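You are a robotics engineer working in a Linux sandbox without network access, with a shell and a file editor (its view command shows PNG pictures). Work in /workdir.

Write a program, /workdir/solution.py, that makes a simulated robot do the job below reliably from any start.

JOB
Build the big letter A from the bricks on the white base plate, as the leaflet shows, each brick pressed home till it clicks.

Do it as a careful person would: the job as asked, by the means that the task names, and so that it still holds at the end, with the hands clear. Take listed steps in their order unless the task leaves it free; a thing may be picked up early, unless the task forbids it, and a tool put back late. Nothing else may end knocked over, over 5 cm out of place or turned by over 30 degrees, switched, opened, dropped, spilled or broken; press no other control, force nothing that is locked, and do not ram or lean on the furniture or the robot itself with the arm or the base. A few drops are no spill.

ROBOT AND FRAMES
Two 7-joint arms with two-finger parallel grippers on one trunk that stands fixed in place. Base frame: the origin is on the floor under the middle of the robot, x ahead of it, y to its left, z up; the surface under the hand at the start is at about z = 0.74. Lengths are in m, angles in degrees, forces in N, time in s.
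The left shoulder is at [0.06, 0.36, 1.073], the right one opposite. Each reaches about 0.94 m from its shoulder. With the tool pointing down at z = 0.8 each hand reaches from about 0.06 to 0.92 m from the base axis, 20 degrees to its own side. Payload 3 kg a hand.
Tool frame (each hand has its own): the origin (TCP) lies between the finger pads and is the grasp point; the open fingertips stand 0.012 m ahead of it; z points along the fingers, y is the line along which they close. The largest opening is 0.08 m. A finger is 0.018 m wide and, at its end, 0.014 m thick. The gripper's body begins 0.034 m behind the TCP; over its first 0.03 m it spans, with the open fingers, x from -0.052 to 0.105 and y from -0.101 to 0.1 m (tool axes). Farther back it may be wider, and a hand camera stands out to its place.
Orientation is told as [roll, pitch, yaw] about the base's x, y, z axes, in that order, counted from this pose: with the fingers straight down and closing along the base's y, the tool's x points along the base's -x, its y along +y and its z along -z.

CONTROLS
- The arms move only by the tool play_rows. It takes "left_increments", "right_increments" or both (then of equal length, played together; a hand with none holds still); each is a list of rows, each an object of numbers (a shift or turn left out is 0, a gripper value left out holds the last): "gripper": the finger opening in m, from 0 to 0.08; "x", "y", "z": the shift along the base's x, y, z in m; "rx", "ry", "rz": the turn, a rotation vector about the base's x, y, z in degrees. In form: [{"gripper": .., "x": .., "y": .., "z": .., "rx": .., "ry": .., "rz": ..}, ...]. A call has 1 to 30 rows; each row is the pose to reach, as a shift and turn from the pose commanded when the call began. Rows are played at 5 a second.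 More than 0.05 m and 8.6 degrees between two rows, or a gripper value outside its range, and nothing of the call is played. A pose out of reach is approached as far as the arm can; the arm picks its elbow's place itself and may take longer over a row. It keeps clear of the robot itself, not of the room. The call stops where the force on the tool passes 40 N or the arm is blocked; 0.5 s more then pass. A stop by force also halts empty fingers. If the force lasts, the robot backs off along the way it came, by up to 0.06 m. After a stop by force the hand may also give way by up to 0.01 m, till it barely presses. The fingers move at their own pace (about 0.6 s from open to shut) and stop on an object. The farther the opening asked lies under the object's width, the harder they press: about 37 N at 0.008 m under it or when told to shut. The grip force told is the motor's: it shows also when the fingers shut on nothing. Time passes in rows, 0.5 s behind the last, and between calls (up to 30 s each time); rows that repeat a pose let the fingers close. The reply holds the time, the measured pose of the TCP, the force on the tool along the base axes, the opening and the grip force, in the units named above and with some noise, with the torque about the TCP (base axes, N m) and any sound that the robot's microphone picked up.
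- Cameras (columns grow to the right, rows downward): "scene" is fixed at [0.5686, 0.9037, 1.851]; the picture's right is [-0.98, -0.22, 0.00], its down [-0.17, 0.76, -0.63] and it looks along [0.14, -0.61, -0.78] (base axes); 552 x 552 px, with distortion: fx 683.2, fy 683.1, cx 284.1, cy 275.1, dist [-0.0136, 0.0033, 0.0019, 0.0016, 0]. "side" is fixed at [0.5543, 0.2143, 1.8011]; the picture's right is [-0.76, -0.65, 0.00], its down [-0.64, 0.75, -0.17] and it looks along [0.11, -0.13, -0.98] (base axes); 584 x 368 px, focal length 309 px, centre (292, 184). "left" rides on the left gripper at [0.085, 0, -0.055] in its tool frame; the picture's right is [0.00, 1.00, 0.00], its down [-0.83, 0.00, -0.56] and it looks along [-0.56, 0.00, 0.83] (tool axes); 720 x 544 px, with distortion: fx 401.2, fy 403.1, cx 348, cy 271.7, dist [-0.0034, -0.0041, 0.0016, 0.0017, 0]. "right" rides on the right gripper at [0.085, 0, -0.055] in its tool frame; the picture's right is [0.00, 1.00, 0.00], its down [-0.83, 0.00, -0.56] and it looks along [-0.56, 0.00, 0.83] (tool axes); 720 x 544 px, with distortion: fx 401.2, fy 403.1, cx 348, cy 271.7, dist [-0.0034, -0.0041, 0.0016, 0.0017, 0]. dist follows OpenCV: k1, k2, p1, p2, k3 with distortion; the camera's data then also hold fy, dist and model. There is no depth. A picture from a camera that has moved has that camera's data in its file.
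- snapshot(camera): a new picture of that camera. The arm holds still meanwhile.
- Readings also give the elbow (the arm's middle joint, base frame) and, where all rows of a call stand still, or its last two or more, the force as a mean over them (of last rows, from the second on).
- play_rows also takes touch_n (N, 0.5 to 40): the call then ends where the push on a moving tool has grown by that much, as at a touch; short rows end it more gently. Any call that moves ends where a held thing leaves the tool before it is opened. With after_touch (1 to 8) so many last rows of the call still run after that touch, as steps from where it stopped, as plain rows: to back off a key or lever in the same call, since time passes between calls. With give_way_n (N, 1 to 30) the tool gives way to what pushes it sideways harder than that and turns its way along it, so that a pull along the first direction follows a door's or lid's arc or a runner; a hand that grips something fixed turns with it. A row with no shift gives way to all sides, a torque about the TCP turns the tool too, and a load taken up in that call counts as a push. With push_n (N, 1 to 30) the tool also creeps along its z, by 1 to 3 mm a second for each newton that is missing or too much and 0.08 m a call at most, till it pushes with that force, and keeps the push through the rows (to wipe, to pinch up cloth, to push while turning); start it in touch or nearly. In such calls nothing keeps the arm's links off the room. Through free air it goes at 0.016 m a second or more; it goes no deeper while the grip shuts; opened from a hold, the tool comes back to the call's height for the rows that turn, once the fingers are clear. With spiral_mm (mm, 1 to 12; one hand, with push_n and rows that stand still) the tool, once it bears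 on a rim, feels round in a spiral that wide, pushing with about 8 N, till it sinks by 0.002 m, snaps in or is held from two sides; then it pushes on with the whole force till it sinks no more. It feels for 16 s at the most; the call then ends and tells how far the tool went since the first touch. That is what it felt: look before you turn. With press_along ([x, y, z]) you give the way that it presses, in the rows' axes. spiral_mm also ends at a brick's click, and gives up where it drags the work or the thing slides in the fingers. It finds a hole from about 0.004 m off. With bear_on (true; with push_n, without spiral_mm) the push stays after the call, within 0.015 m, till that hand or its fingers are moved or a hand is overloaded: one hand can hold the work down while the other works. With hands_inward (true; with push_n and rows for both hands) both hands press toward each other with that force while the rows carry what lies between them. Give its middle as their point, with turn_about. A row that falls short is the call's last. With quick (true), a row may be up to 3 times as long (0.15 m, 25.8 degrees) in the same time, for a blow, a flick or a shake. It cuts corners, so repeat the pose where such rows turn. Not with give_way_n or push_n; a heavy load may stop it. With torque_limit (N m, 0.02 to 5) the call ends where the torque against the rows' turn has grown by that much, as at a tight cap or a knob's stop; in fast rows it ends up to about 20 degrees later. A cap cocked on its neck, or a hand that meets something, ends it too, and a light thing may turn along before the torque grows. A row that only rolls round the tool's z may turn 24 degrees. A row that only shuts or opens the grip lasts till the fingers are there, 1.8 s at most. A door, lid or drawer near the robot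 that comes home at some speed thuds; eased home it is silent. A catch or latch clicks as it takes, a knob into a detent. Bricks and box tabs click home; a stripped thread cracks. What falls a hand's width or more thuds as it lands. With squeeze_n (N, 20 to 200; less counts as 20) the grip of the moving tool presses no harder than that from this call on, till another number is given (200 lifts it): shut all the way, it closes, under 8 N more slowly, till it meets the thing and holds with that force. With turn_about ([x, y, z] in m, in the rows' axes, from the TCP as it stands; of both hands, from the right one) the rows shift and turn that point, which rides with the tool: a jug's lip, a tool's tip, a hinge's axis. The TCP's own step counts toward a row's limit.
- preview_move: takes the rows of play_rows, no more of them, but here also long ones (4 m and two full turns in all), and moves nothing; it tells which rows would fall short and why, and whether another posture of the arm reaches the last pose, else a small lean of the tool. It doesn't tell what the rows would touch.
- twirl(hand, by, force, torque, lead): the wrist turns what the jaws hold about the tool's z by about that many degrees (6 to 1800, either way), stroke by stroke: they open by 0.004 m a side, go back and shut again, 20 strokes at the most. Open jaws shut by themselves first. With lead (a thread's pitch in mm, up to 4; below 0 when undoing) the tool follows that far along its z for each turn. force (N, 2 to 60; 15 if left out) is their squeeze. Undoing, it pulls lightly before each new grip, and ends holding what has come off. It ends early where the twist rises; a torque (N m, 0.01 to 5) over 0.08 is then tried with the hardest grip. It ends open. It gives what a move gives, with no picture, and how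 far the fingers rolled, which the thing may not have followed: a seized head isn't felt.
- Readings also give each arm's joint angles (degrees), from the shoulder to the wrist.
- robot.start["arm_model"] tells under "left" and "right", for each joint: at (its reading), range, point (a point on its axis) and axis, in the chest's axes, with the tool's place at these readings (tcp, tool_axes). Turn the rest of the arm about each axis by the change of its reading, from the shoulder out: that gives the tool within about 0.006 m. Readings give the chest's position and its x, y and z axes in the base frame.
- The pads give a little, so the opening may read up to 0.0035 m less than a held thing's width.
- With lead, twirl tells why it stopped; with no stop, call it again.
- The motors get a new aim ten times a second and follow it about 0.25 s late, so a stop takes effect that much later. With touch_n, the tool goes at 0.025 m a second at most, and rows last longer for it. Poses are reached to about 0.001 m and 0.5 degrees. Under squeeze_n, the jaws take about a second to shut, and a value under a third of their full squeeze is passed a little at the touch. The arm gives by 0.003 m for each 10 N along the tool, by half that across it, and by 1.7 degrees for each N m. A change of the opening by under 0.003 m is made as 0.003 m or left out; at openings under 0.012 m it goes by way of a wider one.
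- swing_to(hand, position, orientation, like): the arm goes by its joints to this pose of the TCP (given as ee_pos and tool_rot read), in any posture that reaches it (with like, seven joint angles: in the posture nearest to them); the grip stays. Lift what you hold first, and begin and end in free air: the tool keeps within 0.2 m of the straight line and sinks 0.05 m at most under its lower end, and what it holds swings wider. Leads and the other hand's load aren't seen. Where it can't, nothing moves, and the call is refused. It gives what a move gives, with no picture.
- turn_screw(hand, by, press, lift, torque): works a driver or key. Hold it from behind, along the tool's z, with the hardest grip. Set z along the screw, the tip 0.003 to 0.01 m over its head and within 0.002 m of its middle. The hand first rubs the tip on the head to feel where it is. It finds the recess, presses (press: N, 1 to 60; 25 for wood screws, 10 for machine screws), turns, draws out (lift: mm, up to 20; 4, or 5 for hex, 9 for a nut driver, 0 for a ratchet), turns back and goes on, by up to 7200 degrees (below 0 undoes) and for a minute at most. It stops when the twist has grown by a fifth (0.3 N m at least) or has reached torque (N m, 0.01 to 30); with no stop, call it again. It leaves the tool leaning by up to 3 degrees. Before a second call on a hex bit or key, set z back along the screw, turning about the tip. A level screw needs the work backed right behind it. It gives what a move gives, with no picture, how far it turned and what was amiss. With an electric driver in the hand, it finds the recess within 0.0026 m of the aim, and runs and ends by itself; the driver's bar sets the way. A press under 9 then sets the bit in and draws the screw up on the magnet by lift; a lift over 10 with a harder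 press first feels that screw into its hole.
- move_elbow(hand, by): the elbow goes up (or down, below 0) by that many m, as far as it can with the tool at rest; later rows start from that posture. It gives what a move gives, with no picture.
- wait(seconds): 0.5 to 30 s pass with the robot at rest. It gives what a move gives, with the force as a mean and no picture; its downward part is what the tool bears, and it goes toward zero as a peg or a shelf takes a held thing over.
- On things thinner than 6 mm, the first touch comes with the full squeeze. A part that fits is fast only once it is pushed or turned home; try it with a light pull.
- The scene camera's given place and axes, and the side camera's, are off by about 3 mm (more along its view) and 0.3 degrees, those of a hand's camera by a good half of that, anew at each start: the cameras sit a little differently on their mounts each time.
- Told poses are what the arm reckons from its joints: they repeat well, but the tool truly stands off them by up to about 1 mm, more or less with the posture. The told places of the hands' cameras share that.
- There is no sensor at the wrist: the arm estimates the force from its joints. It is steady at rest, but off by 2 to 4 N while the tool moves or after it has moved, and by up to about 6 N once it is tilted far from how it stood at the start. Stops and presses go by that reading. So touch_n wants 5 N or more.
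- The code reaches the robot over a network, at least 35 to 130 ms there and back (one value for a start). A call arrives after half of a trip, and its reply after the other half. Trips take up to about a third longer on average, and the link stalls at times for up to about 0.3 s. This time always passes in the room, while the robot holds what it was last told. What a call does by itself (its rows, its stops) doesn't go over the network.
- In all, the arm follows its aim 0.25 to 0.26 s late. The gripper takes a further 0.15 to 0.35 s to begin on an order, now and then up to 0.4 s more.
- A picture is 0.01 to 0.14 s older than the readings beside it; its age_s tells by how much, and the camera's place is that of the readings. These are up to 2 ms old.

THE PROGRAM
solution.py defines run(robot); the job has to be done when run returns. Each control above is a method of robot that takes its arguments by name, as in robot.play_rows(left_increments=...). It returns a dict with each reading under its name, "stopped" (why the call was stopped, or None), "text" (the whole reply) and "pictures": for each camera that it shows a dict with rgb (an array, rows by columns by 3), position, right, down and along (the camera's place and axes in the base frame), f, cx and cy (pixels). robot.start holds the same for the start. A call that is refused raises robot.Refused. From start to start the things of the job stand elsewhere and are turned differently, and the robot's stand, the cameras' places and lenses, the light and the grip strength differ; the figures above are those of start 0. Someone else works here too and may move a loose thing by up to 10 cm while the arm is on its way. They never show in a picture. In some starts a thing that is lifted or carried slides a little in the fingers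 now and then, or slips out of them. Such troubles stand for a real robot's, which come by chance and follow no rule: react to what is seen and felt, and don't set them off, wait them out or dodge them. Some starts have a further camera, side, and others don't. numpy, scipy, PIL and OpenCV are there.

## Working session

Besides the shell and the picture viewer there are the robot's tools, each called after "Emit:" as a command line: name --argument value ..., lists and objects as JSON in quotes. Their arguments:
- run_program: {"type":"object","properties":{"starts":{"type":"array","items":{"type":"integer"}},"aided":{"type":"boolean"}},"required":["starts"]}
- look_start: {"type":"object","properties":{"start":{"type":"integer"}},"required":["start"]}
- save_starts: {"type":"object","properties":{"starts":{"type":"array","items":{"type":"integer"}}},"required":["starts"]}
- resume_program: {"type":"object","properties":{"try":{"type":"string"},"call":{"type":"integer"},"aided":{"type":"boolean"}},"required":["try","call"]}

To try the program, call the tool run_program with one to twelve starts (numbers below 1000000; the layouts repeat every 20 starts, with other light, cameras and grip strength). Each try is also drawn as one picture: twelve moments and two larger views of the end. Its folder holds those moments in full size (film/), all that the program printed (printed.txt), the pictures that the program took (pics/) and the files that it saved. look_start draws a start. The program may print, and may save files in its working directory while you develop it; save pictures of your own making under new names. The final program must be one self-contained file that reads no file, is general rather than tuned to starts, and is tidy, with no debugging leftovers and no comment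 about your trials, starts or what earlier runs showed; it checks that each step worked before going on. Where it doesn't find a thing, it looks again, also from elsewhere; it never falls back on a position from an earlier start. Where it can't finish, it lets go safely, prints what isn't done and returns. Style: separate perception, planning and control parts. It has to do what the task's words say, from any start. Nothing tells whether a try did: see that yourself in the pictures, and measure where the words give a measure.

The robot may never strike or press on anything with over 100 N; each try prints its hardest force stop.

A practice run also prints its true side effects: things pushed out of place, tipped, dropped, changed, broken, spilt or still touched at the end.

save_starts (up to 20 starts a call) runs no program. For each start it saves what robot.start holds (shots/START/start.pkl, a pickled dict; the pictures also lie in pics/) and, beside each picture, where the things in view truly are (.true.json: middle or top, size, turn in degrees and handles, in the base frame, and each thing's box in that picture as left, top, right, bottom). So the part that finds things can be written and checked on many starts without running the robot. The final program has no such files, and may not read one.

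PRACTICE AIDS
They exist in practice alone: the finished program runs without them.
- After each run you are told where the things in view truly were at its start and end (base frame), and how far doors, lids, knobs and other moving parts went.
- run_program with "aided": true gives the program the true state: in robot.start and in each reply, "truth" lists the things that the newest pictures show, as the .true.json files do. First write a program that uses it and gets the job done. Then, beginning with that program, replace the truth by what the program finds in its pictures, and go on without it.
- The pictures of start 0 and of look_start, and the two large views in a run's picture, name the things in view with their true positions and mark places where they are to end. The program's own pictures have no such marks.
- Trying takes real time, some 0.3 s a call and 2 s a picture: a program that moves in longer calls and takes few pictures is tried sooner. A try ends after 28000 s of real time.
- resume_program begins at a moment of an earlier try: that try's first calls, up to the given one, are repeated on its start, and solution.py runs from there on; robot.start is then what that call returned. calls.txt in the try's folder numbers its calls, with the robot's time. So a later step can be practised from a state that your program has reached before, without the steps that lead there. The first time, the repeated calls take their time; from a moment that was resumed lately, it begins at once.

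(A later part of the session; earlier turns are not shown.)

View /workdir/dev/a.png

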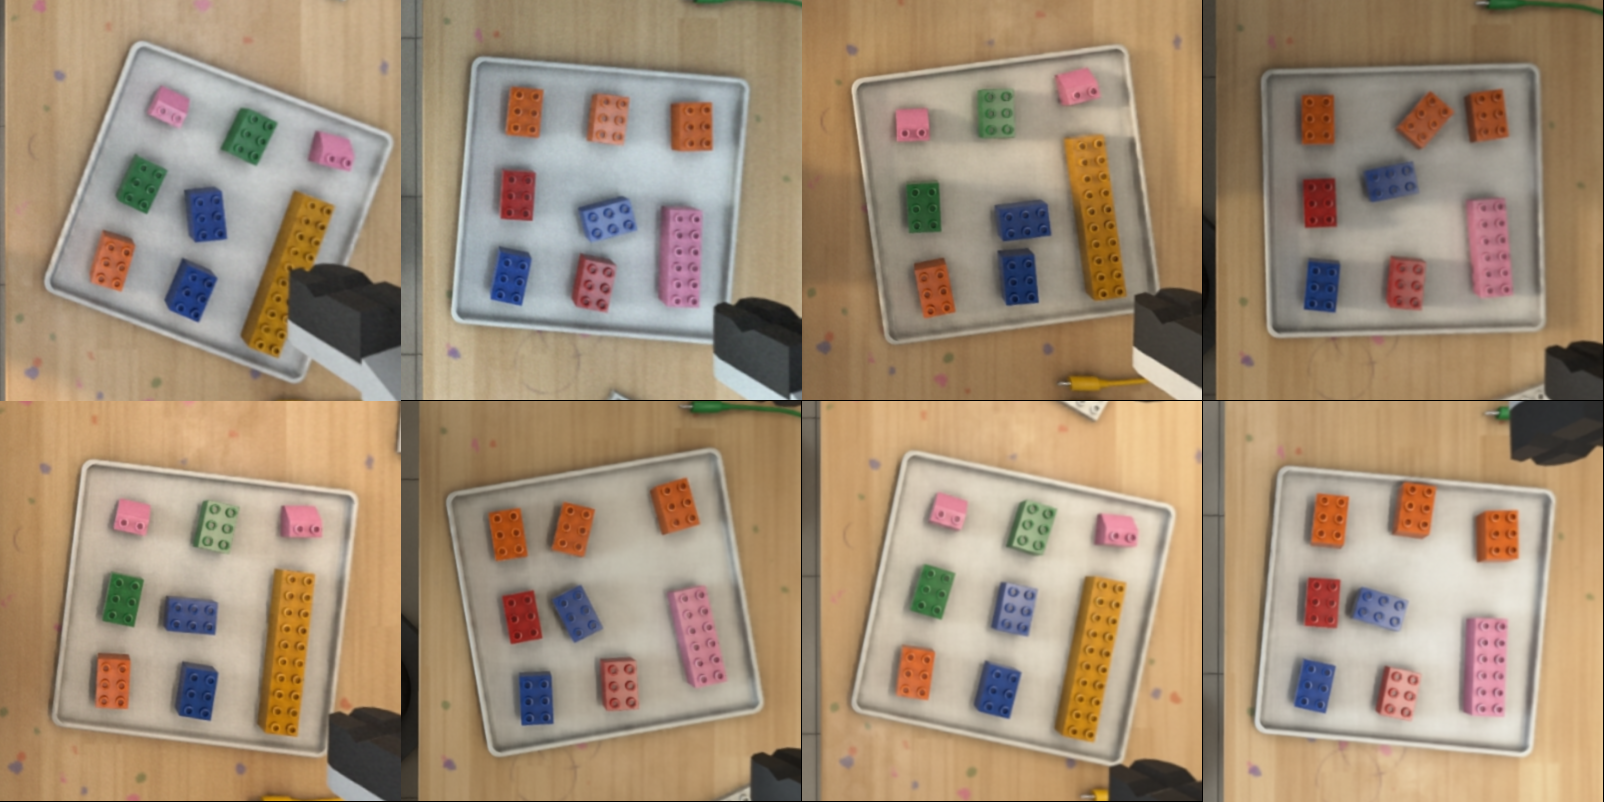

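```bash
cd /workdir; cat dev/build.sh; wc -l dev/src/*; cat dev/src/00_head.py dev/src/10_geo.py dev/src/20_view.py
```

```text
#!/bin/bash
cat /workdir/dev/src/[0-9]*.py > /workdir/dev/lib.py
cp /workdir/dev/lib.py /workdir/solution.py
   18 dev/src/00_head.py
  183 dev/src/10_geo.py
  225 dev/src/20_view.py
  267 dev/src/30_find.py
  224 dev/src/40_plan.py
   88 dev/src/50_arm.py
  218 dev/src/60_job.py
    7 dev/src/90_debug.py
 1230 total
"""Build the big letter A of the leaflet from bricks on the white base plate.

Parts: geometry and models, perception, planning, control, and the job that joins them.
Lengths are in metres, angles in degrees; a pose is a 4 x 4 matrix in the base frame.
"""
import bisect
import copy
import functools
import heapq
import itertools
from collections import namedtuple

import cv2
import numpy as np
from scipy.spatial import ConvexHull
from scipy.spatial.transform import Rotation



# ============================================================ geometry and models

PITCH, BRICK_H, PLATE_H = 0.016, 0.0192, 0.0064
STUD_H, STUD_R, HOLE_R = 0.0042, 0.0047, 0.0028
WALL, TUBE_R = 0.0028, 0.0048
SEAM = 0.0002          # by which a body's side stands back from the stud grid
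SLOPE_TOE = 0.0071     # height of a sloped brick's low end
TABLE_Z = 0.74
X, Y, Z = np.eye(3)


def pose(position=(0, 0, 0), rotation=np.eye(3)):
    T = np.eye(4)
    T[:3, :3], T[:3, 3] = rotation, position
    return T


def turn(axis, angle):
    return Rotation.from_rotvec(np.asarray(axis, float) * angle, degrees=True).as_matrix()


def flat_pose(x, y, z, yaw):
    return pose((x, y, z), turn(Z, yaw))


def shifted(T, shift):
    return pose(T[:3, 3] + shift, T[:3, :3])


def nudged(T, change, pivot):
    """T shifted and turned (degrees) about a point of its own, in the base's axes."""
    R = turn(change[3:], 1.0)
    point = apply(T, pivot)
    return pose(point + change[:3] + R @ (T[:3, 3] - point), R @ T[:3, :3])


def inverse(T):
    return pose(-T[:3, :3].T @ T[:3, 3], T[:3, :3].T)


def apply(T, points):
    return np.asarray(points, float) @ T[:3, :3].T + T[:3, 3]


def rotvec(R):
    return Rotation.from_matrix(R).as_rotvec(degrees=True)


def distance(A, B):
    return np.linalg.norm(A[:3, 3] - B[:3, 3])


def angle_between(A, B):
    return np.degrees(np.arccos(np.clip((np.trace(A[:3, :3].T @ B[:3, :3]) - 1) / 2, -1, 1)))


def heading(v):
    return np.degrees(np.arctan2(v[1], v[0]))


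def wrap(angle):
    return (angle + 180) % 360 - 180


def unit(v):
    return v / np.linalg.norm(v, axis=-1, keepdims=True)


def tilt_of(T):
    return np.degrees(np.arccos(np.clip(T[2, 2], -1, 1)))


def swing(a, b):
    """The shortest turn that takes the direction a to the direction b."""
    return Rotation.align_vectors([b], [a])[0].as_matrix()


def grid(*axes):
    return np.array(list(itertools.product(*axes)), float)


def raster(low, high, cell, z):
    """Points at height z as rows (along y) and columns (along x)."""
    xs, ys = np.meshgrid(np.arange(low[0], high[0], cell), np.arange(low[1], high[1], cell))
    return np.stack([xs, ys, np.full_like(xs, z)], -1)


Box = namedtuple("Box", "pose low high")


def corners_of(box):
    return apply(box.pose, grid(*zip(box.low, box.high)))


OUTLINE, CREASE, HOLE = range(3)    # kinds of edges; a HOLE has its darker side on the left


class Shape:
    """A brick or the plate: a prism with studs. Its origin is the middle of its underside,
    x runs along its length; a sloped brick has its studs at -x and falls towards +x."""

    def __init__(self, name, columns, rows, height, sloped=False):
        a, b = columns * PITCH / 2 - SEAM, rows * PITCH / 2 - SEAM
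        self.name, self.sloped = name, sloped
        self.low, self.high = np.array([-a, -b, 0.0]), np.array([a, b, height])
        self.centre = (self.low + self.high) / 2
        top = [(a, SLOPE_TOE), (0.0, height)] if sloped else [(a, height)]
        profile = np.array([(-a, 0.0), (a, 0.0), *top, (-a, height)])
        xs, ys = ((np.arange(n) - (n - 1) / 2) * PITCH for n in (columns, rows))
        self.studs = grid(xs[:1] if sloped else xs, ys, [height + STUD_H])
        self.tubes = grid(xs[1:] - PITCH / 2, [0], [0])
        self.edges = []     # two ends, and the normals of the two faces that meet there
        sides = unit(np.roll(profile, -1, 0) - profile)
        normals = np.c_[sides[:, 1], 0 * sides[:, 0], -sides[:, 0]]
        for i, (x, z) in enumerate(profile):
            x2, z2 = profile[(i + 1) % len(profile)]
            self.edges.append(np.array([(x, -b, z), (x, b, z), normals[i - 1], normals[i]]))
            self.edges += [np.array([(x, s * b, z), (x2, s * b, z2), normals[i], s * Y]) for s in (-1, 1)]
        ring = np.array([turn(Z, angle) @ X for angle in range(0, 360, 45)])
        points = np.vstack([[(x, y, z) for x, z in profile for y in (-b, b)],
                            (self.studs[:, None] + STUD_R * ring).reshape(-1, 3)])
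        self.hull = points[ConvexHull(points).vertices]
        self.bases = [-Z, Y, -Y, -X, normals[2]] if sloped else [-Z, Z, Y, X]   # the faces it can lie on
        self.turns = [np.eye(4)] if sloped else [np.eye(4), flat_pose(0, 0, 0, 180)]   # these leave it the same

    def box(self, T):
        return Box(T, self.low, self.high + STUD_H * Z)

    def resting(self, rotation, point):
        """The pose with that rotation, its middle above the point and its lowest corner level with it."""
        middle, lowest = rotation @ self.centre, (self.hull @ rotation[2]).min()
        return pose(point - np.array([middle[0], middle[1], lowest]), rotation)


PLATE = Shape("base plate", 14, 6, PLATE_H)
SHORT, MIDDLE, LONG = (Shape(f"2x{n}", n, 2, BRICK_H) for n in (3, 6, 10))
SLOPE = Shape("sloped 2x2", 2, 2, BRICK_H, sloped=True)

Kind = namedtuple("Kind", "colour shape")


class Brick:
    """A brick of some kind with its pose."""

    def __init__(self, kind, T):
        self.kind, self.shape, self.pose = kind, kind.shape, T
        self.name = f"{kind.colour} {kind.shape.name} brick"
        self.box, self.middle, self.hull = self.shape.box(T), apply(T, self.shape.centre), apply(T, self.shape.hull)
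        self.foot, self.top = self.hull[:, 2].min(), self.hull[:, 2].max()

    def carried(self, T):
        return Brick(self.kind, T @ self.pose)


# The leaflet's layers from the plate up: colour, shape, and the bricks' middles in studs from the plate's middle.
LAYERS = [("blue", SHORT, (-4.5, 4.5)), ("orange", SHORT, (-4.5, 4.5)), ("red", SHORT, (-3.5, 3.5)),
          ("green", SHORT, (-3.5, 3.5)), ("yellow", LONG, (0,)), ("blue", SHORT, (-2.5, 2.5)),
          ("orange", SHORT, (-2.5, 2.5)), ("pink", MIDDLE, (0,)), ("pink", SLOPE, (-1, 1))]
LETTER = [Brick(Kind(colour, shape), flat_pose(x * PITCH, 0, PLATE_H + level * BRICK_H, 180 * (x < 0)))
          for level, (colour, shape, xs) in enumerate(LAYERS) for x in xs]
KINDS = list(dict.fromkeys(brick.kind for brick in LETTER))

DOWN = np.diag([-1.0, 1.0, -1.0])      # the tool's axes with the fingers straight down
CAMERA_MOUNT = pose((0.085, 0, -0.055), turn(Z, 90) @ turn(X, -34.2))
FINGERTIP, WIDE_OPEN = 0.0124, 0.08


def finger_boxes(tool, opening):
    """The two fingertips and the two shanks."""
    h = opening / 2
    return [Box(tool @ side, np.array(low), np.array(high))
            for low, high in (((-0.009, h, -0.012), (0.009, h + 0.0145, FINGERTIP)),
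                              ((-0.011, h + 0.004, -0.036), (0.011, h + 0.027, -0.012)))
            for side in SHORT.turns]


def hand_boxes(tool, opening):
    """The fingers, the gripper's body, the box on its back, the camera and the wrist."""
    return finger_boxes(tool, opening) + [Box(tool, np.array(low), np.array(high)) for low, high in (
        ((-0.028, -0.101, -0.11), (0.028, 0.101, -0.034)), ((-0.052, -0.035, -0.10), (0, 0.035, -0.0455)),
        ((0, -0.03, -0.10), (0.105, 0.03, -0.056)), ((-0.05, -0.05, -0.26), (0.05, 0.05, -0.11)))]


# ============================================================ perception: pictures and edge models

# Each brick colour's range of hues, and the least saturation at its two ends, once white is white.
COLOURS = {"pink": ((-55, -12), (0.15, 0.15)), "red": ((-12, 8), (0.18, 0.25)), "orange": ((8, 27), (0.22, 0.48)),
           "yellow": ((30, 48), (0.55, 0.52)), "green": ((105, 170), (0.12, 0.12)), "blue": ((205, 250), (0.2, 0.2))}


class View:
    """One picture of a hand's camera. mount: the camera's true pose in the tool's frame."""

    def __init__(self, picture, mount=CAMERA_MOUNT, white=np.ones(3)):
        u, _, vt = np.linalg.svd(np.array([picture[k] for k in ("right", "down", "along")], float).T)
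        self.tool = pose(picture["position"], u @ vt) @ inverse(CAMERA_MOUNT)
        self.pose = self.tool @ mount
        self.eye = self.pose[:3, 3]
        self.f = np.array([picture["f"], picture.get("fy", picture["f"])], float)
        self.c = np.array([picture["cx"], picture["cy"]], float)
        self.dist = np.array(picture.get("dist", np.zeros(5)), float)
        self.rgb = cv2.GaussianBlur(np.asarray(picture["rgb"], np.float32), (0, 0), 0.7)
        self.size = np.array(self.rgb.shape[1::-1])
        hsv = cv2.cvtColor(cv2.GaussianBlur(self.rgb, (0, 0), 0.8) / white.astype(np.float32), cv2.COLOR_RGB2HSV)
        self.hue, self.saturation = (hsv[..., 0] + 70) % 360 - 70, hsv[..., 1]
        self.masks = {colour: (self.hue >= hues[0]) & (self.hue < hues[1])
                      & (self.saturation > np.interp(self.hue, hues, least)) for colour, (hues, least) in COLOURS.items()}
        self.coloured = np.any(list(self.masks.values()), 0)
        self.blockers = []      # boxes that hide what lies behind them

    def project(self, points):
        p = (np.asarray(points, float) - self.eye) @ self.pose[:3, :3]
        x, y = np.moveaxis(np.clip(p[..., :2] / np.maximum(p[..., 2:], 1e-4), -2, 2), -1, 0)
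        k1, k2, p1, p2, k3 = self.dist
        r2 = x * x + y * y
        radial = 1 + r2 * (k1 + r2 * (k2 + r2 * k3))
        return np.stack([x * radial + 2 * p1 * x * y + p2 * (r2 + 2 * x * x),
                         y * radial + p1 * (r2 + 2 * y * y) + 2 * p2 * x * y], -1) * self.f + self.c

    def through(self, points, z):
        """Where the lines of sight to these points pass the height z."""
        rays = unit(points - self.eye)
        return self.eye + rays * (z - self.eye[2]) / np.minimum(rays[..., 2:], -0.2)

    def on_level(self, pixels, z):
        """The points at height z that pixels show, to within the lens's slight distortion."""
        xy = (pixels - self.c) / self.f
        return self.through(apply(self.pose, np.concatenate([xy, np.ones_like(xy[..., :1])], -1)), z)

    def pixel_size(self, point):
        return np.linalg.norm(point - self.eye) / self.f[0]

    def shows(self, points, margin=3):
        """Which points are in the picture and not behind a blocker."""
        pixels = self.project(points)
        seen = np.all((pixels >= margin) & (pixels <= self.size - 1 - margin), -1)
        for T, low, high in self.blockers:
            back = inverse(T)
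            seen[seen] = ~behind_boxes(apply(back, points[seen]), apply(back, self.eye), [low], [high])
        return seen

    def silhouette(self, bodies, margin=0):
        """The mask of the pixels that convex bodies cover, each given by its corners."""
        mask = np.zeros(self.hue.shape, np.uint8)
        for corners in bodies:
            cv2.fillConvexPoly(mask, cv2.convexHull(np.round(self.project(corners)).astype(np.int32)), 1)
        return cv2.dilate(mask, np.ones((2 * margin + 1,) * 2, np.uint8)) > 0

    def hidden(self):
        return self.silhouette([corners_of(box) for box in self.blockers])

    def without(self, boxes):
        """The same picture with further blockers."""
        other = copy.copy(self)
        other.blockers = self.blockers + list(boxes)
        return other


def sample(image, pixels):
    """The image's values at a two-dimensional array of pixels; 0 outside it."""
    return cv2.remap(image, pixels.astype(np.float32), None, cv2.INTER_LINEAR)


def behind_boxes(points, eye, lows, highs):
    """Which points have one of the axis-parallel boxes between them and the eye."""
    way = eye - points
    way = np.where(np.abs(way) < 1e-9, 1e-9, way)[..., None, :]
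    a, b = (np.asarray(lows) - points[..., None, :]) / way, (np.asarray(highs) - points[..., None, :]) / way
    enter, leave = np.minimum(a, b).max(-1), np.maximum(a, b).min(-1)
    return np.any((leave > np.maximum(enter, 0)) & (enter < 1), -1)


Edges = namedtuple("Edges", "points tangents kinds parts")


def line_points(a, b, step, kind):
    n = max(2, int(np.linalg.norm(b - a) / step))
    return a + (np.arange(n)[:, None] + 0.5) / n * (b - a), np.tile(unit(b - a), (n, 1)), kind


def hole_points(centres, radius, step, way):
    n = int(np.clip(2 * np.pi * radius / step, 8, 16))
    c, s = np.cos(np.arange(n) * 2 * np.pi / n), np.sin(np.arange(n) * 2 * np.pi / n)
    return ((centres[:, None] + radius * np.c_[c, s, 0 * c]).reshape(-1, 3),
            np.tile(way * np.c_[-s, c, 0 * c], (len(centres), 1)), HOLE)


class Assembly:
    """The edge model of shapes that are joined square to each other; the first one gives its frame."""

    def __init__(self, shape, bricks=()):
        self.parts = [(shape, np.eye(4))] + [(brick.shape, brick.pose) for brick in bricks]
        self.pivot = shape.centre

    def edges(self, view, T):
        """Points on the edges that a view shows of it at the pose T."""
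        eye = apply(inverse(T), view.eye)
        found, solids = [], []
        for index, (shape, place) in enumerate(self.parts):
            local_eye = apply(inverse(place), eye)
            step = 4 * view.pixel_size(apply(T @ place, shape.centre))
            pieces = [hole_points(shape.studs[unit(local_eye - shape.studs)[:, 2] > 0.25], HOLE_R, step, 1),
                      hole_points(shape.tubes[unit(local_eye - shape.tubes)[:, 2] < -0.25], TUBE_R, step, -1)]
            for a, b, *normals in shape.edges:
                facing = [n @ unit(local_eye - a) > 0.03 for n in normals]
                if any(facing):
                    pieces.append(line_points(a, b, step, CREASE if all(facing) else OUTLINE))
            found += [(apply(place, p), t @ place[:3, :3].T, np.full(len(p), kind), np.full(len(p), index))
                      for p, t, kind in pieces]
            solids.append(apply(place, [shape.low, shape.high * (0 if shape.sloped else 1, 1, 1)]))
        points, tangents, kinds, owners = (np.concatenate(column) for column in zip(*found))
        keep = view.shows(apply(T, points))
        keep[keep] = ~behind_boxes(points[keep], eye, np.min(solids, 1) + 3e-4, np.max(solids, 1) - 3e-4)
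        studs = np.vstack([apply(place, shape.studs) for shape, place in self.parts])
        body = keep & (kinds != HOLE)
        keep[body] = ~behind_boxes(points[body], eye, studs - (STUD_R, STUD_R, STUD_H), studs + (STUD_R, STUD_R, 0))
        return Edges(points[keep], tangents[keep], kinds[keep], owners[keep])


class Pads:
    """The edge model of the wide open fingers' black pads, in the tool's frame."""
    pivot = CAMERA_MOUNT[:3, 3]
    BORDERS = np.array([[(7.75, 50.1, 10.4), (7.75, 43.0, 10.4)], [(7.75, 50.1, -6.1), (7.75, 50.1, 10.4)],
                        [(-7.8, 47.9, -6.1), (7.75, 47.9, -6.1)], [(-7.8, 43.0, -6.1), (-7.8, 47.9, -6.1)]]) / 1000

    def edges(self, view, T):
        lines = np.vstack([self.BORDERS, self.BORDERS[:, ::-1] * (1, -1, 1)])
        points = np.vstack([np.linspace(a, b, 16)[2:-2] for a, b in lines])
        tangents = np.repeat(unit(lines[:, 1] - lines[:, 0]), 12, 0)
        return Edges(points, tangents, np.full(len(points), HOLE), np.zeros(len(points), int))


def trace(view, T, edges):
    """The model points' pixels, and the edges' directions and normals there."""
    pixels = view.project(apply(T, edges.points))
    along = unit(view.project(apply(T, edges.points + 1e-4 * edges.tangents)) - pixels + 1e-12)
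    return pixels, along, np.c_[-along[:, 1], along[:, 0]]


def contrast(step, is_hole):
    return np.where(is_hole, step.sum(-1) / 3 ** 0.5, np.linalg.norm(step, axis=-1))


def best_guess(view, model, T, guesses, blur):
    """Of poses near T, the one that lays the model's edges on the most contrast."""
    edges = model.edges(view, T)
    if len(edges.points) < 12:
        return T
    edges = Edges(*(column[::1 + len(column) // 500] for column in edges))
    normals = trace(view, T, edges)[2]
    image = cv2.GaussianBlur(np.log(view.rgb + 15), (0, 0), blur / 2)
    pixels = view.project(np.array([apply(guess, edges.points) for guess in guesses]))
    steps = sample(image, pixels + blur * normals) - sample(image, pixels - blur * normals)
    return guesses[np.argmax(np.tanh(contrast(steps, edges.kinds == HOLE) / 0.35).mean(1))]


def find_edges(view, T, edges, reach):
    """For each model point: its pixel, its normal there, how far along that the picture's edge lies,
    and how sure that edge is."""
    pixels, along, normals = trace(view, T, edges)
    steps = np.arange(-reach - 1, reach + 1.01, 0.5)
    lines = pixels[:, None] + steps[:, None] * normals[:, None]
    profile = sum(sample(view.rgb, np.clip(lines + k * along[:, None], 0, view.size - 1)) for k in (-1, 0, 1)) / 3
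    strength = contrast(profile[:, 2:] - profile[:, :-2], (edges.kinds == HOLE)[:, None])
    left, here, right = strength[:, :-2], strength[:, 1:-1], strength[:, 2:]
    steps = steps[2:-2]
    peaks = np.where((here >= left) & (here > right), np.sqrt(np.maximum(here, 0)), 0)
    best = np.argmax(peaks * np.exp(-0.5 * (steps / (0.8 * reach)) ** 2), 1)
    rows = np.arange(len(best))
    left, here, right = left[rows, best], here[rows, best], right[rows, best]
    offsets = steps[best] + 0.25 * np.clip((right - left) / np.maximum(2 * here - left - right, 1e-6), -1, 1)
    brightness = np.clip(profile.mean((1, 2)) / 100, 0.15, 1)
    return pixels, normals, offsets, np.clip((peaks[rows, best] ** 2 / brightness ** 0.5 - 2.0) / 8.0, 0, 1)


class Fit(namedtuple("Fit", "pose edges hit")):
    """A model's pose, its points in view, and which of them lie on an edge of the picture."""

    def share(self, chosen=True, unseen=0.0):
        """The share of the chosen points that hit; `unseen` if too few of them are in view."""
        hits = self.hit[np.broadcast_to(chosen, self.hit.shape)]
        return hits.mean() if len(hits) >= 16 else unseen


def refine(view, model, T, slack, reaches=(5, 4, 3, 2, 2, 2)):
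    """Fit a model's edges to a picture, from the pose T on. slack: how far T may be off
    (three shifts, three turns about the base's axes). reaches: how many pixels each round searches."""
    scale = np.r_[[1e-3] * 3, [1.0] * 3]
    prior = 1 / np.r_[np.asarray(slack) / scale, 0.02 if isinstance(model, Pads) else 0.5] ** 2
    start, change = T, np.zeros(7)      # the last number is by how many pixels the holes look wider
    for i, reach in enumerate(reaches):
        if i % 3 == 0:
            edges = model.edges(view, T)
        if len(edges.points) < 12:
            return Fit(T, edges, np.zeros(len(edges.points), bool))
        pixels, normals, offsets, sure = find_edges(view, T, edges, reach)
        moves = [view.project(apply(nudged(T, d / 100, model.pivot), edges.points)) - pixels for d in np.diag(scale)]
        J = np.c_[100 * np.sum(moves * normals, -1).T, edges.kinds == HOLE]
        offsets = offsets - J[:, 6] * change[6]
        step = np.zeros(7)
        for width in (0.5 * reach, 0.35 * reach, 0.25 * reach):
            weights = sure / (1 + ((offsets - J @ step) / width) ** 2) ** 2
            step = np.linalg.solve(J.T * weights @ J + np.diag(prior), J.T @ (weights * offsets) - prior * change)
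        change += step
        T = nudged(start, change[:6] * scale, model.pivot)
    return Fit(T, edges, (np.abs(offsets - J @ step) < 0.9) & (sure > 0.2))
```

```bash
cd /workdir; cat dev/src/30_find.py
```

```text
# ============================================================ perception: finding things

def mount_of(view):
    """A hand camera's true pose in the tool's frame, from the look of the open pads; None if that is unclear."""
    shifts = grid(np.arange(-7, 7.1), np.arange(-6, 6.1), np.arange(-6, 6.1, 1.5)) / 1000
    guess = best_guess(view, Pads(), view.tool, [shifted(view.tool, view.pose[:3, :3] @ s) for s in shifts], 3)
    fit = refine(view, Pads(), guess, [0.005] * 3 + [0.1] * 3, (4, 3, 3, 2, 2))
    return inverse(fit.pose) @ view.pose if fit.share() > 0.7 else None


def white_of(view):
    """The colour that the bright, nearly grey things (trays, plate, leaflet) have in a picture."""
    rgb = view.rgb[::3, ::3].reshape(-1, 3)
    rgb = rgb[(rgb.max(1) < 250) & (rgb.min(1) > 0.75 * np.median(rgb))]
    red, blue = np.log(rgb[:, 0] / rgb[:, 1]), np.log(rgb[:, 2] / rgb[:, 1])
    grey = rgb[(np.abs(red - 0.025) < 0.11) & (np.abs(blue + 0.05) < 0.11)]
    return np.median(grey / grey[:, 1:2], 0) if len(grey) > 300 else np.ones(3)


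def upright(shape):
    return headings(shape, [-Z])


def fallen(shape):
    return headings(shape, shape.bases[1:])


def leaning(shape):
    """Rotations of a brick that lies partly on something."""
    near = [swing(Z, base) @ turn(Z, way) @ turn(X, angle) @ Z
            for base in shape.bases for angle, step in ((14, 90), (30, 45)) for way in range(0, 360, step)]
    return headings(shape, near, 1.5)


def headings(shape, bases, coarse=1.0):
    """Rotations that lay a shape on one of these faces, all round, in steps that move its end by 4 mm."""
    count = int(2 * np.pi * np.linalg.norm(shape.high[:2]) / 0.004 / coarse)
    yaws = Rotation.from_euler("z", np.arange(count) * 2 * np.pi / count).as_matrix()
    return [R for base in bases
            for R in yaws[:count // len(shape.turns) if abs(base[2]) == 1 else count] @ swing(base, -Z)]


def silhouette_guesses(view, votes, blob, shape, rotations, count):
    """The poses on the table at which a shape's outline covers the most votes about a blob, with their scores."""
    cell, floor, level = 0.0016, TABLE_Z + 0.004, TABLE_Z + 0.016
    extent = view.on_level(np.argwhere(blob)[::7, ::-1], level)[:, :2]
    low, high = extent.min(0) - 0.035, extent.max(0) + 0.035
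    blurred = cv2.GaussianBlur(votes, (0, 0), 0.4 * cell / view.pixel_size(np.r_[extent[0], level]))
    patch = sample(blurred, view.project(raster(low, high, cell, level)))
    scored = []
    for R in rotations:
        T = shape.resting(R, np.r_[(low + high) / 2, floor])
        outline = (view.through(apply(T, shape.hull), level)[:, :2] - low) / cell
        corner = outline.min(0)
        template = np.zeros(np.ceil(outline.max(0) - corner + 1).astype(int)[::-1], np.float32)
        if np.all(np.less(template.shape, patch.shape)):
            cv2.fillConvexPoly(template, cv2.convexHull(np.round(8 * (outline - corner)).astype(np.int32)), 1, shift=3)
            _, score, _, at = cv2.minMaxLoc(cv2.matchTemplate(patch, template, cv2.TM_CCORR))
            scored.append((score, shifted(T, np.r_[(at - corner) * cell, 0])))
    guesses = []
    for score, T in sorted(scored, key=lambda entry: -entry[0]):
        if len(guesses) < count and score > 0 and all(angle_between(T, other) > 14 for _, other in guesses):
            guesses.append((score, T))
    return guesses


def colour_share(view, brick):
    """How much of what a picture shows at a brick's place has its colour."""
    inside = view.silhouette([brick.hull]) & ~view.hidden()
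    return view.masks[brick.kind.colour][inside].mean() if inside.sum() > 150 else 0.0


def fit_brick(view, kind, T, lean=3.0, least_in_view=0.4):
    """Fit a brick near the pose T. Returns it with a grade up to 0.75; above 0 the picture shows it there."""
    model, length = Assembly(kind.shape), kind.shape.high[0]
    shifts = grid(np.arange(-0.3, 0.301, 0.0015 / length) * length, (-0.0015, 0, 0.0015), [0])
    T = best_guess(view, model, T, [T @ pose(shift) for shift in shifts], max(1.5, 0.001 / view.pixel_size(T[:3, 3])))
    reach = np.clip(0.003 / view.pixel_size(T[:3, 3]), 4, 9)
    fit = refine(view, model, T, (0.01, 0.01, 0.004, lean, lean, 10), (reach, reach, 0.7 * reach, 3, 2, 2))
    brick = Brick(kind, fit.pose)
    in_view = view.shows(brick.hull).mean()
    body, holes = fit.share(fit.edges.kinds != HOLE), fit.share(fit.edges.kinds == HOLE, unseen=0.6)
    if in_view < least_in_view or holes < 0.3 or not -0.008 < brick.foot - TABLE_Z < 0.04:
        return brick, -1.0
    return brick, body + 0.5 * holes + colour_share(view, brick) - 1.75 - 0.3 * (1 - in_view)


def explain_blob(view, votes, blob, kinds, tumbled):
    """The brick that fits a patch of colour best, or None. Only tumbled bricks may lie other than upright."""
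    best, best_grade = None, 0.0
    for attitudes, count, lean in ((upright, 4, 3.0), (fallen, 12, 6.0), (leaning, 30, 12.0))[:3 if tumbled else 1]:
        guesses = [(score, kind, T) for kind in kinds for score, T in
                   silhouette_guesses(view, votes, blob, kind.shape, attitudes(kind.shape), count)]
        least = 0.6 * max([score for score, _, _ in guesses], default=0)
        for score, kind, T in guesses:
            brick, grade = fit_brick(view, kind, T, lean, 0.65) if score >= least else (None, 0)
            if grade > best_grade:
                best, best_grade = brick, grade
        if best_grade > (0.55 if attitudes is upright else 0.4):
            break
    return best


def find_bricks(view, known, kinds=KINDS, tumbled=False):
    """The loose bricks of these kinds that a picture shows whole, besides the known ones."""
    unclear = view.coloured | view.hidden()
    found = []
    for colour in dict.fromkeys(kind.colour for kind in kinds):
        untried = np.ones_like(unclear)
        while True:
            same = [brick.hull for brick in known + found if brick.kind.colour == colour]
            mask = view.masks[colour] & ~view.silhouette(same, 3)
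            blob = largest_blob(view, mask & untried)
            if blob is None:
                break
            votes = np.where(mask, 1.0, np.where(unclear, -0.2, -1.0)).astype(np.float32)
            brick = explain_blob(view, votes, blob, [kind for kind in kinds if kind.colour == colour], tumbled)
            if brick and all(np.linalg.norm(brick.middle - other.middle) > 0.015 for other in known + found):
                found.append(brick)
            else:
                untried &= ~blob
    return found


def largest_blob(view, mask):
    """The largest patch of a mask that is big and thick enough for a brick and not cut off, or None."""
    _, labels, stats, middles = cv2.connectedComponentsWithStats(
        cv2.morphologyEx(mask.astype(np.uint8), cv2.MORPH_OPEN, np.ones((5, 5), np.uint8)))
    for i in 1 + np.argsort(-stats[1:, cv2.CC_STAT_AREA]):
        spot = view.on_level(middles[i], TABLE_Z)
        area = stats[i, cv2.CC_STAT_AREA] * view.pixel_size(spot) ** 2
        whole = np.all(stats[i, :2] > 0) and np.all(stats[i, :2] + stats[i, 2:4] < view.size)
        if whole and unit(spot - view.eye)[2] < -0.4 and 0.0003 < area < 0.03:
            return labels == i
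    return None


def fit_build(view, built, T, span=0.006):
    """Fit the plate and the bricks on it, from a pose that is off by `span` at most; None if they aren't there."""
    model, slack = Assembly(PLATE, built), (0.01, 0.01, 0.003, 0.5, 0.5, 5)
    step = 3 * view.pixel_size(T[:3, 3])
    shifts = np.arange(-span, span + step / 2, step)
    nearest = apply(inverse(T), view.on_level(view.c, TABLE_Z)).clip(PLATE.low, PLATE.high)
    guesses = [nudged(T, change, nearest) for change in grid(shifts, shifts, [0], [0], [0], np.arange(-3, 3.1))]
    fit = refine(view, model, best_guess(view, model, T, guesses, 2), slack)
    if fit.share() < 0.4:
        return None
    # The studs look alike, so the places one stud away have to fit worse.
    others = [refine(view, model, fit.pose @ pose(PITCH * way), slack, (2, 2)) for way in (X, -X, Y, -Y)]
    fit = max([fit] + others, key=lambda one: 2 * one.hit.sum() - len(one.hit))
    plate, outline = fit.edges.parts == 0, fit.edges.kinds == OUTLINE
    good = fit.share() > 0.55 and fit.share(~plate, 1.0) > 0.4 and fit.share(plate & outline, 1.0) > 0.3
    return fit if good and fit.hit.sum() > 120 else None


def find_build(view, built):
    """Look for the plate with the bricks on it anywhere in a picture; None if it isn't there."""
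    cell = 0.003
    points = raster((0.25, -0.5), (1.0, 0.5), cell, TABLE_Z + PLATE_H)
    pale = np.clip((0.14 - view.saturation) / 0.05, -1, 1)
    pale[view.coloured | view.hidden()] = 0
    votes = sample(cv2.blur(pale, (3, 3)), view.project(points))
    offsets = np.stack(np.meshgrid(*[np.arange(-45, 46) * cell] * 2), -1)
    yaws, scores = np.arange(0, 180, 3), []
    for yaw in yaws:
        outside = (np.abs(offsets @ turn(Z, yaw)[:2, :2]) - PLATE.high[:2]).max(-1)
        inner, ring = outside < 0, (outside >= 0) & (outside < 0.012)
        scores.append(cv2.filter2D(votes, -1, (inner / inner.sum() - ring / ring.sum()).astype(np.float32)))
    best, yaw_at = np.max(scores, 0), yaws[np.argmax(scores, 0)]
    for _ in range(5):
        at = np.unravel_index(best.argmax(), best.shape)
        guess = flat_pose(*points[at][:2], TABLE_Z, yaw_at[at])
        fits = [fit_build(view, built, guess @ half, 0.008) for half in PLATE.turns]
        if any(fits):
            return max(filter(None, fits), key=lambda fit: fit.share())
        best[np.linalg.norm(points - points[at], axis=-1) < 0.04] = -2
    return None


def fit_held(view, held):
    """The held brick in the tool's frame as the picture shows it, from where it should be; None if unclear.
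    Between the pads it can slide along them and swivel about the closing line."""
    model, expected = Assembly(held.shape), view.tool @ held.pose
    x, y, z = view.tool[:3, :3].T
    grip = apply(inverse(held.pose), np.zeros(3))
    fits = []
    for span, swivels in ((0.003, [0]), (0.014, np.arange(-45, 45.1, 3))):
        shifts = np.arange(-span, span + 1e-6, 0.001 if len(swivels) == 1 else 0.002)
        for swivel in swivels:
            T = nudged(expected, np.r_[0, 0, 0, swivel * y], grip)
            T = best_guess(view, model, T, [shifted(T, a * x + b * z) for a, b in grid(shifts, shifts)], 4)
            fits.append(refine(view, model, T, [0.003] * 3 + [2] * 3, (6, 4, 3, 2, 2, 2)))
        fit = max(fits, key=lambda fit: fit.share())
        if fit.share() > 0.55 and fit.share(fit.edges.kinds == HOLE, 1.0) > 0.5:
            return Brick(held.kind, inverse(view.tool) @ fit.pose)
    return None


class Scene:
    """What is known of the table: the plate's pose, the bricks built on it (in its frame), and the loose ones."""

    def __init__(self):
        self.plate, self.built, self.loose = None, [], []
        self.fresh = []         # the loose bricks that the last picture showed
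        self.floors = []        # for each tray: the outline of where bricks have lain, and its height
        self.tumbled = set()    # the kinds of which a brick may lie other than upright

    def structure(self):
        return [] if self.plate is None else [brick.carried(self.plate) for brick in self.built]

    def obstacles(self, besides=None):
        plate = [] if self.plate is None else [PLATE.box(self.plate)]
        return plate + [brick.box for brick in self.structure() + self.loose if brick is not besides]

    def surplus(self, kind):
        """How many more bricks of a kind are known than the letter has."""
        return sum(brick.kind == kind for brick in self.built + self.loose) - sum(brick.kind == kind for brick in LETTER)

    def missing(self):
        return [kind for kind in KINDS if self.surplus(kind) < 0]

    def see_bricks(self, view):
        """Follow the known bricks in a picture, forget those that are gone, and look for the missing ones."""
        view = view.without(brick.box for brick in self.structure())
        fresh, unseen, doubtful = [], [], []
        for brick in self.loose:
            part = view.without(other.box for other in self.loose if other is not brick)
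            if part.shows(brick.hull).mean() < 0.5 or unit(brick.middle - view.eye)[2] > -0.45:
                unseen.append(brick)
                continue
            fitted, grade = fit_brick(part, brick.kind, brick.pose)
            if grade > (0.25 if brick.kind in self.tumbled else 0):
                fresh.append(fitted)
            elif colour_share(part, brick) > 0.4:
                doubtful.append(brick)
        self.loose = fresh + unseen
        for kind in self.missing():
            if kind in self.tumbled:
                fresh += find_bricks(view, self.structure() + fresh + unseen, [kind], tumbled=True)
        fresh += find_bricks(view, self.structure() + fresh + unseen)
        doubtful = [brick for brick in doubtful
                    if all(np.linalg.norm(brick.middle - other.middle) > 0.025 for other in fresh)]
        self.fresh, self.loose = fresh, fresh + unseen + doubtful
        for brick in self.loose[::-1]:
            if self.surplus(brick.kind) > 0:
                self.loose.remove(brick)

    def see_build(self, view, anywhere=False):
        """Follow the plate with its bricks in a picture; says whether it was seen."""
        view = view.without(brick.box for brick in self.loose)
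        fit = None if self.plate is None else fit_build(view, self.built, self.plate)
        if fit is None and anywhere:
            fit = find_build(view, self.built)
        if fit:
            self.plate = fit.pose
        return fit is not None

    def note_floors(self):
        """Where bricks lie side by side at one height there is flat room to lay one down later."""
        height = np.median([brick.foot for brick in self.loose])
        for side in (1, -1):
            points = [brick.hull[:, :2] for brick in self.loose
                      if side * (brick.middle[1] - self.plate[1, 3]) > 0 and abs(brick.foot - height) < 0.003]
            if points:
                self.floors.append((ConvexHull(np.vstack(points)), height))
```

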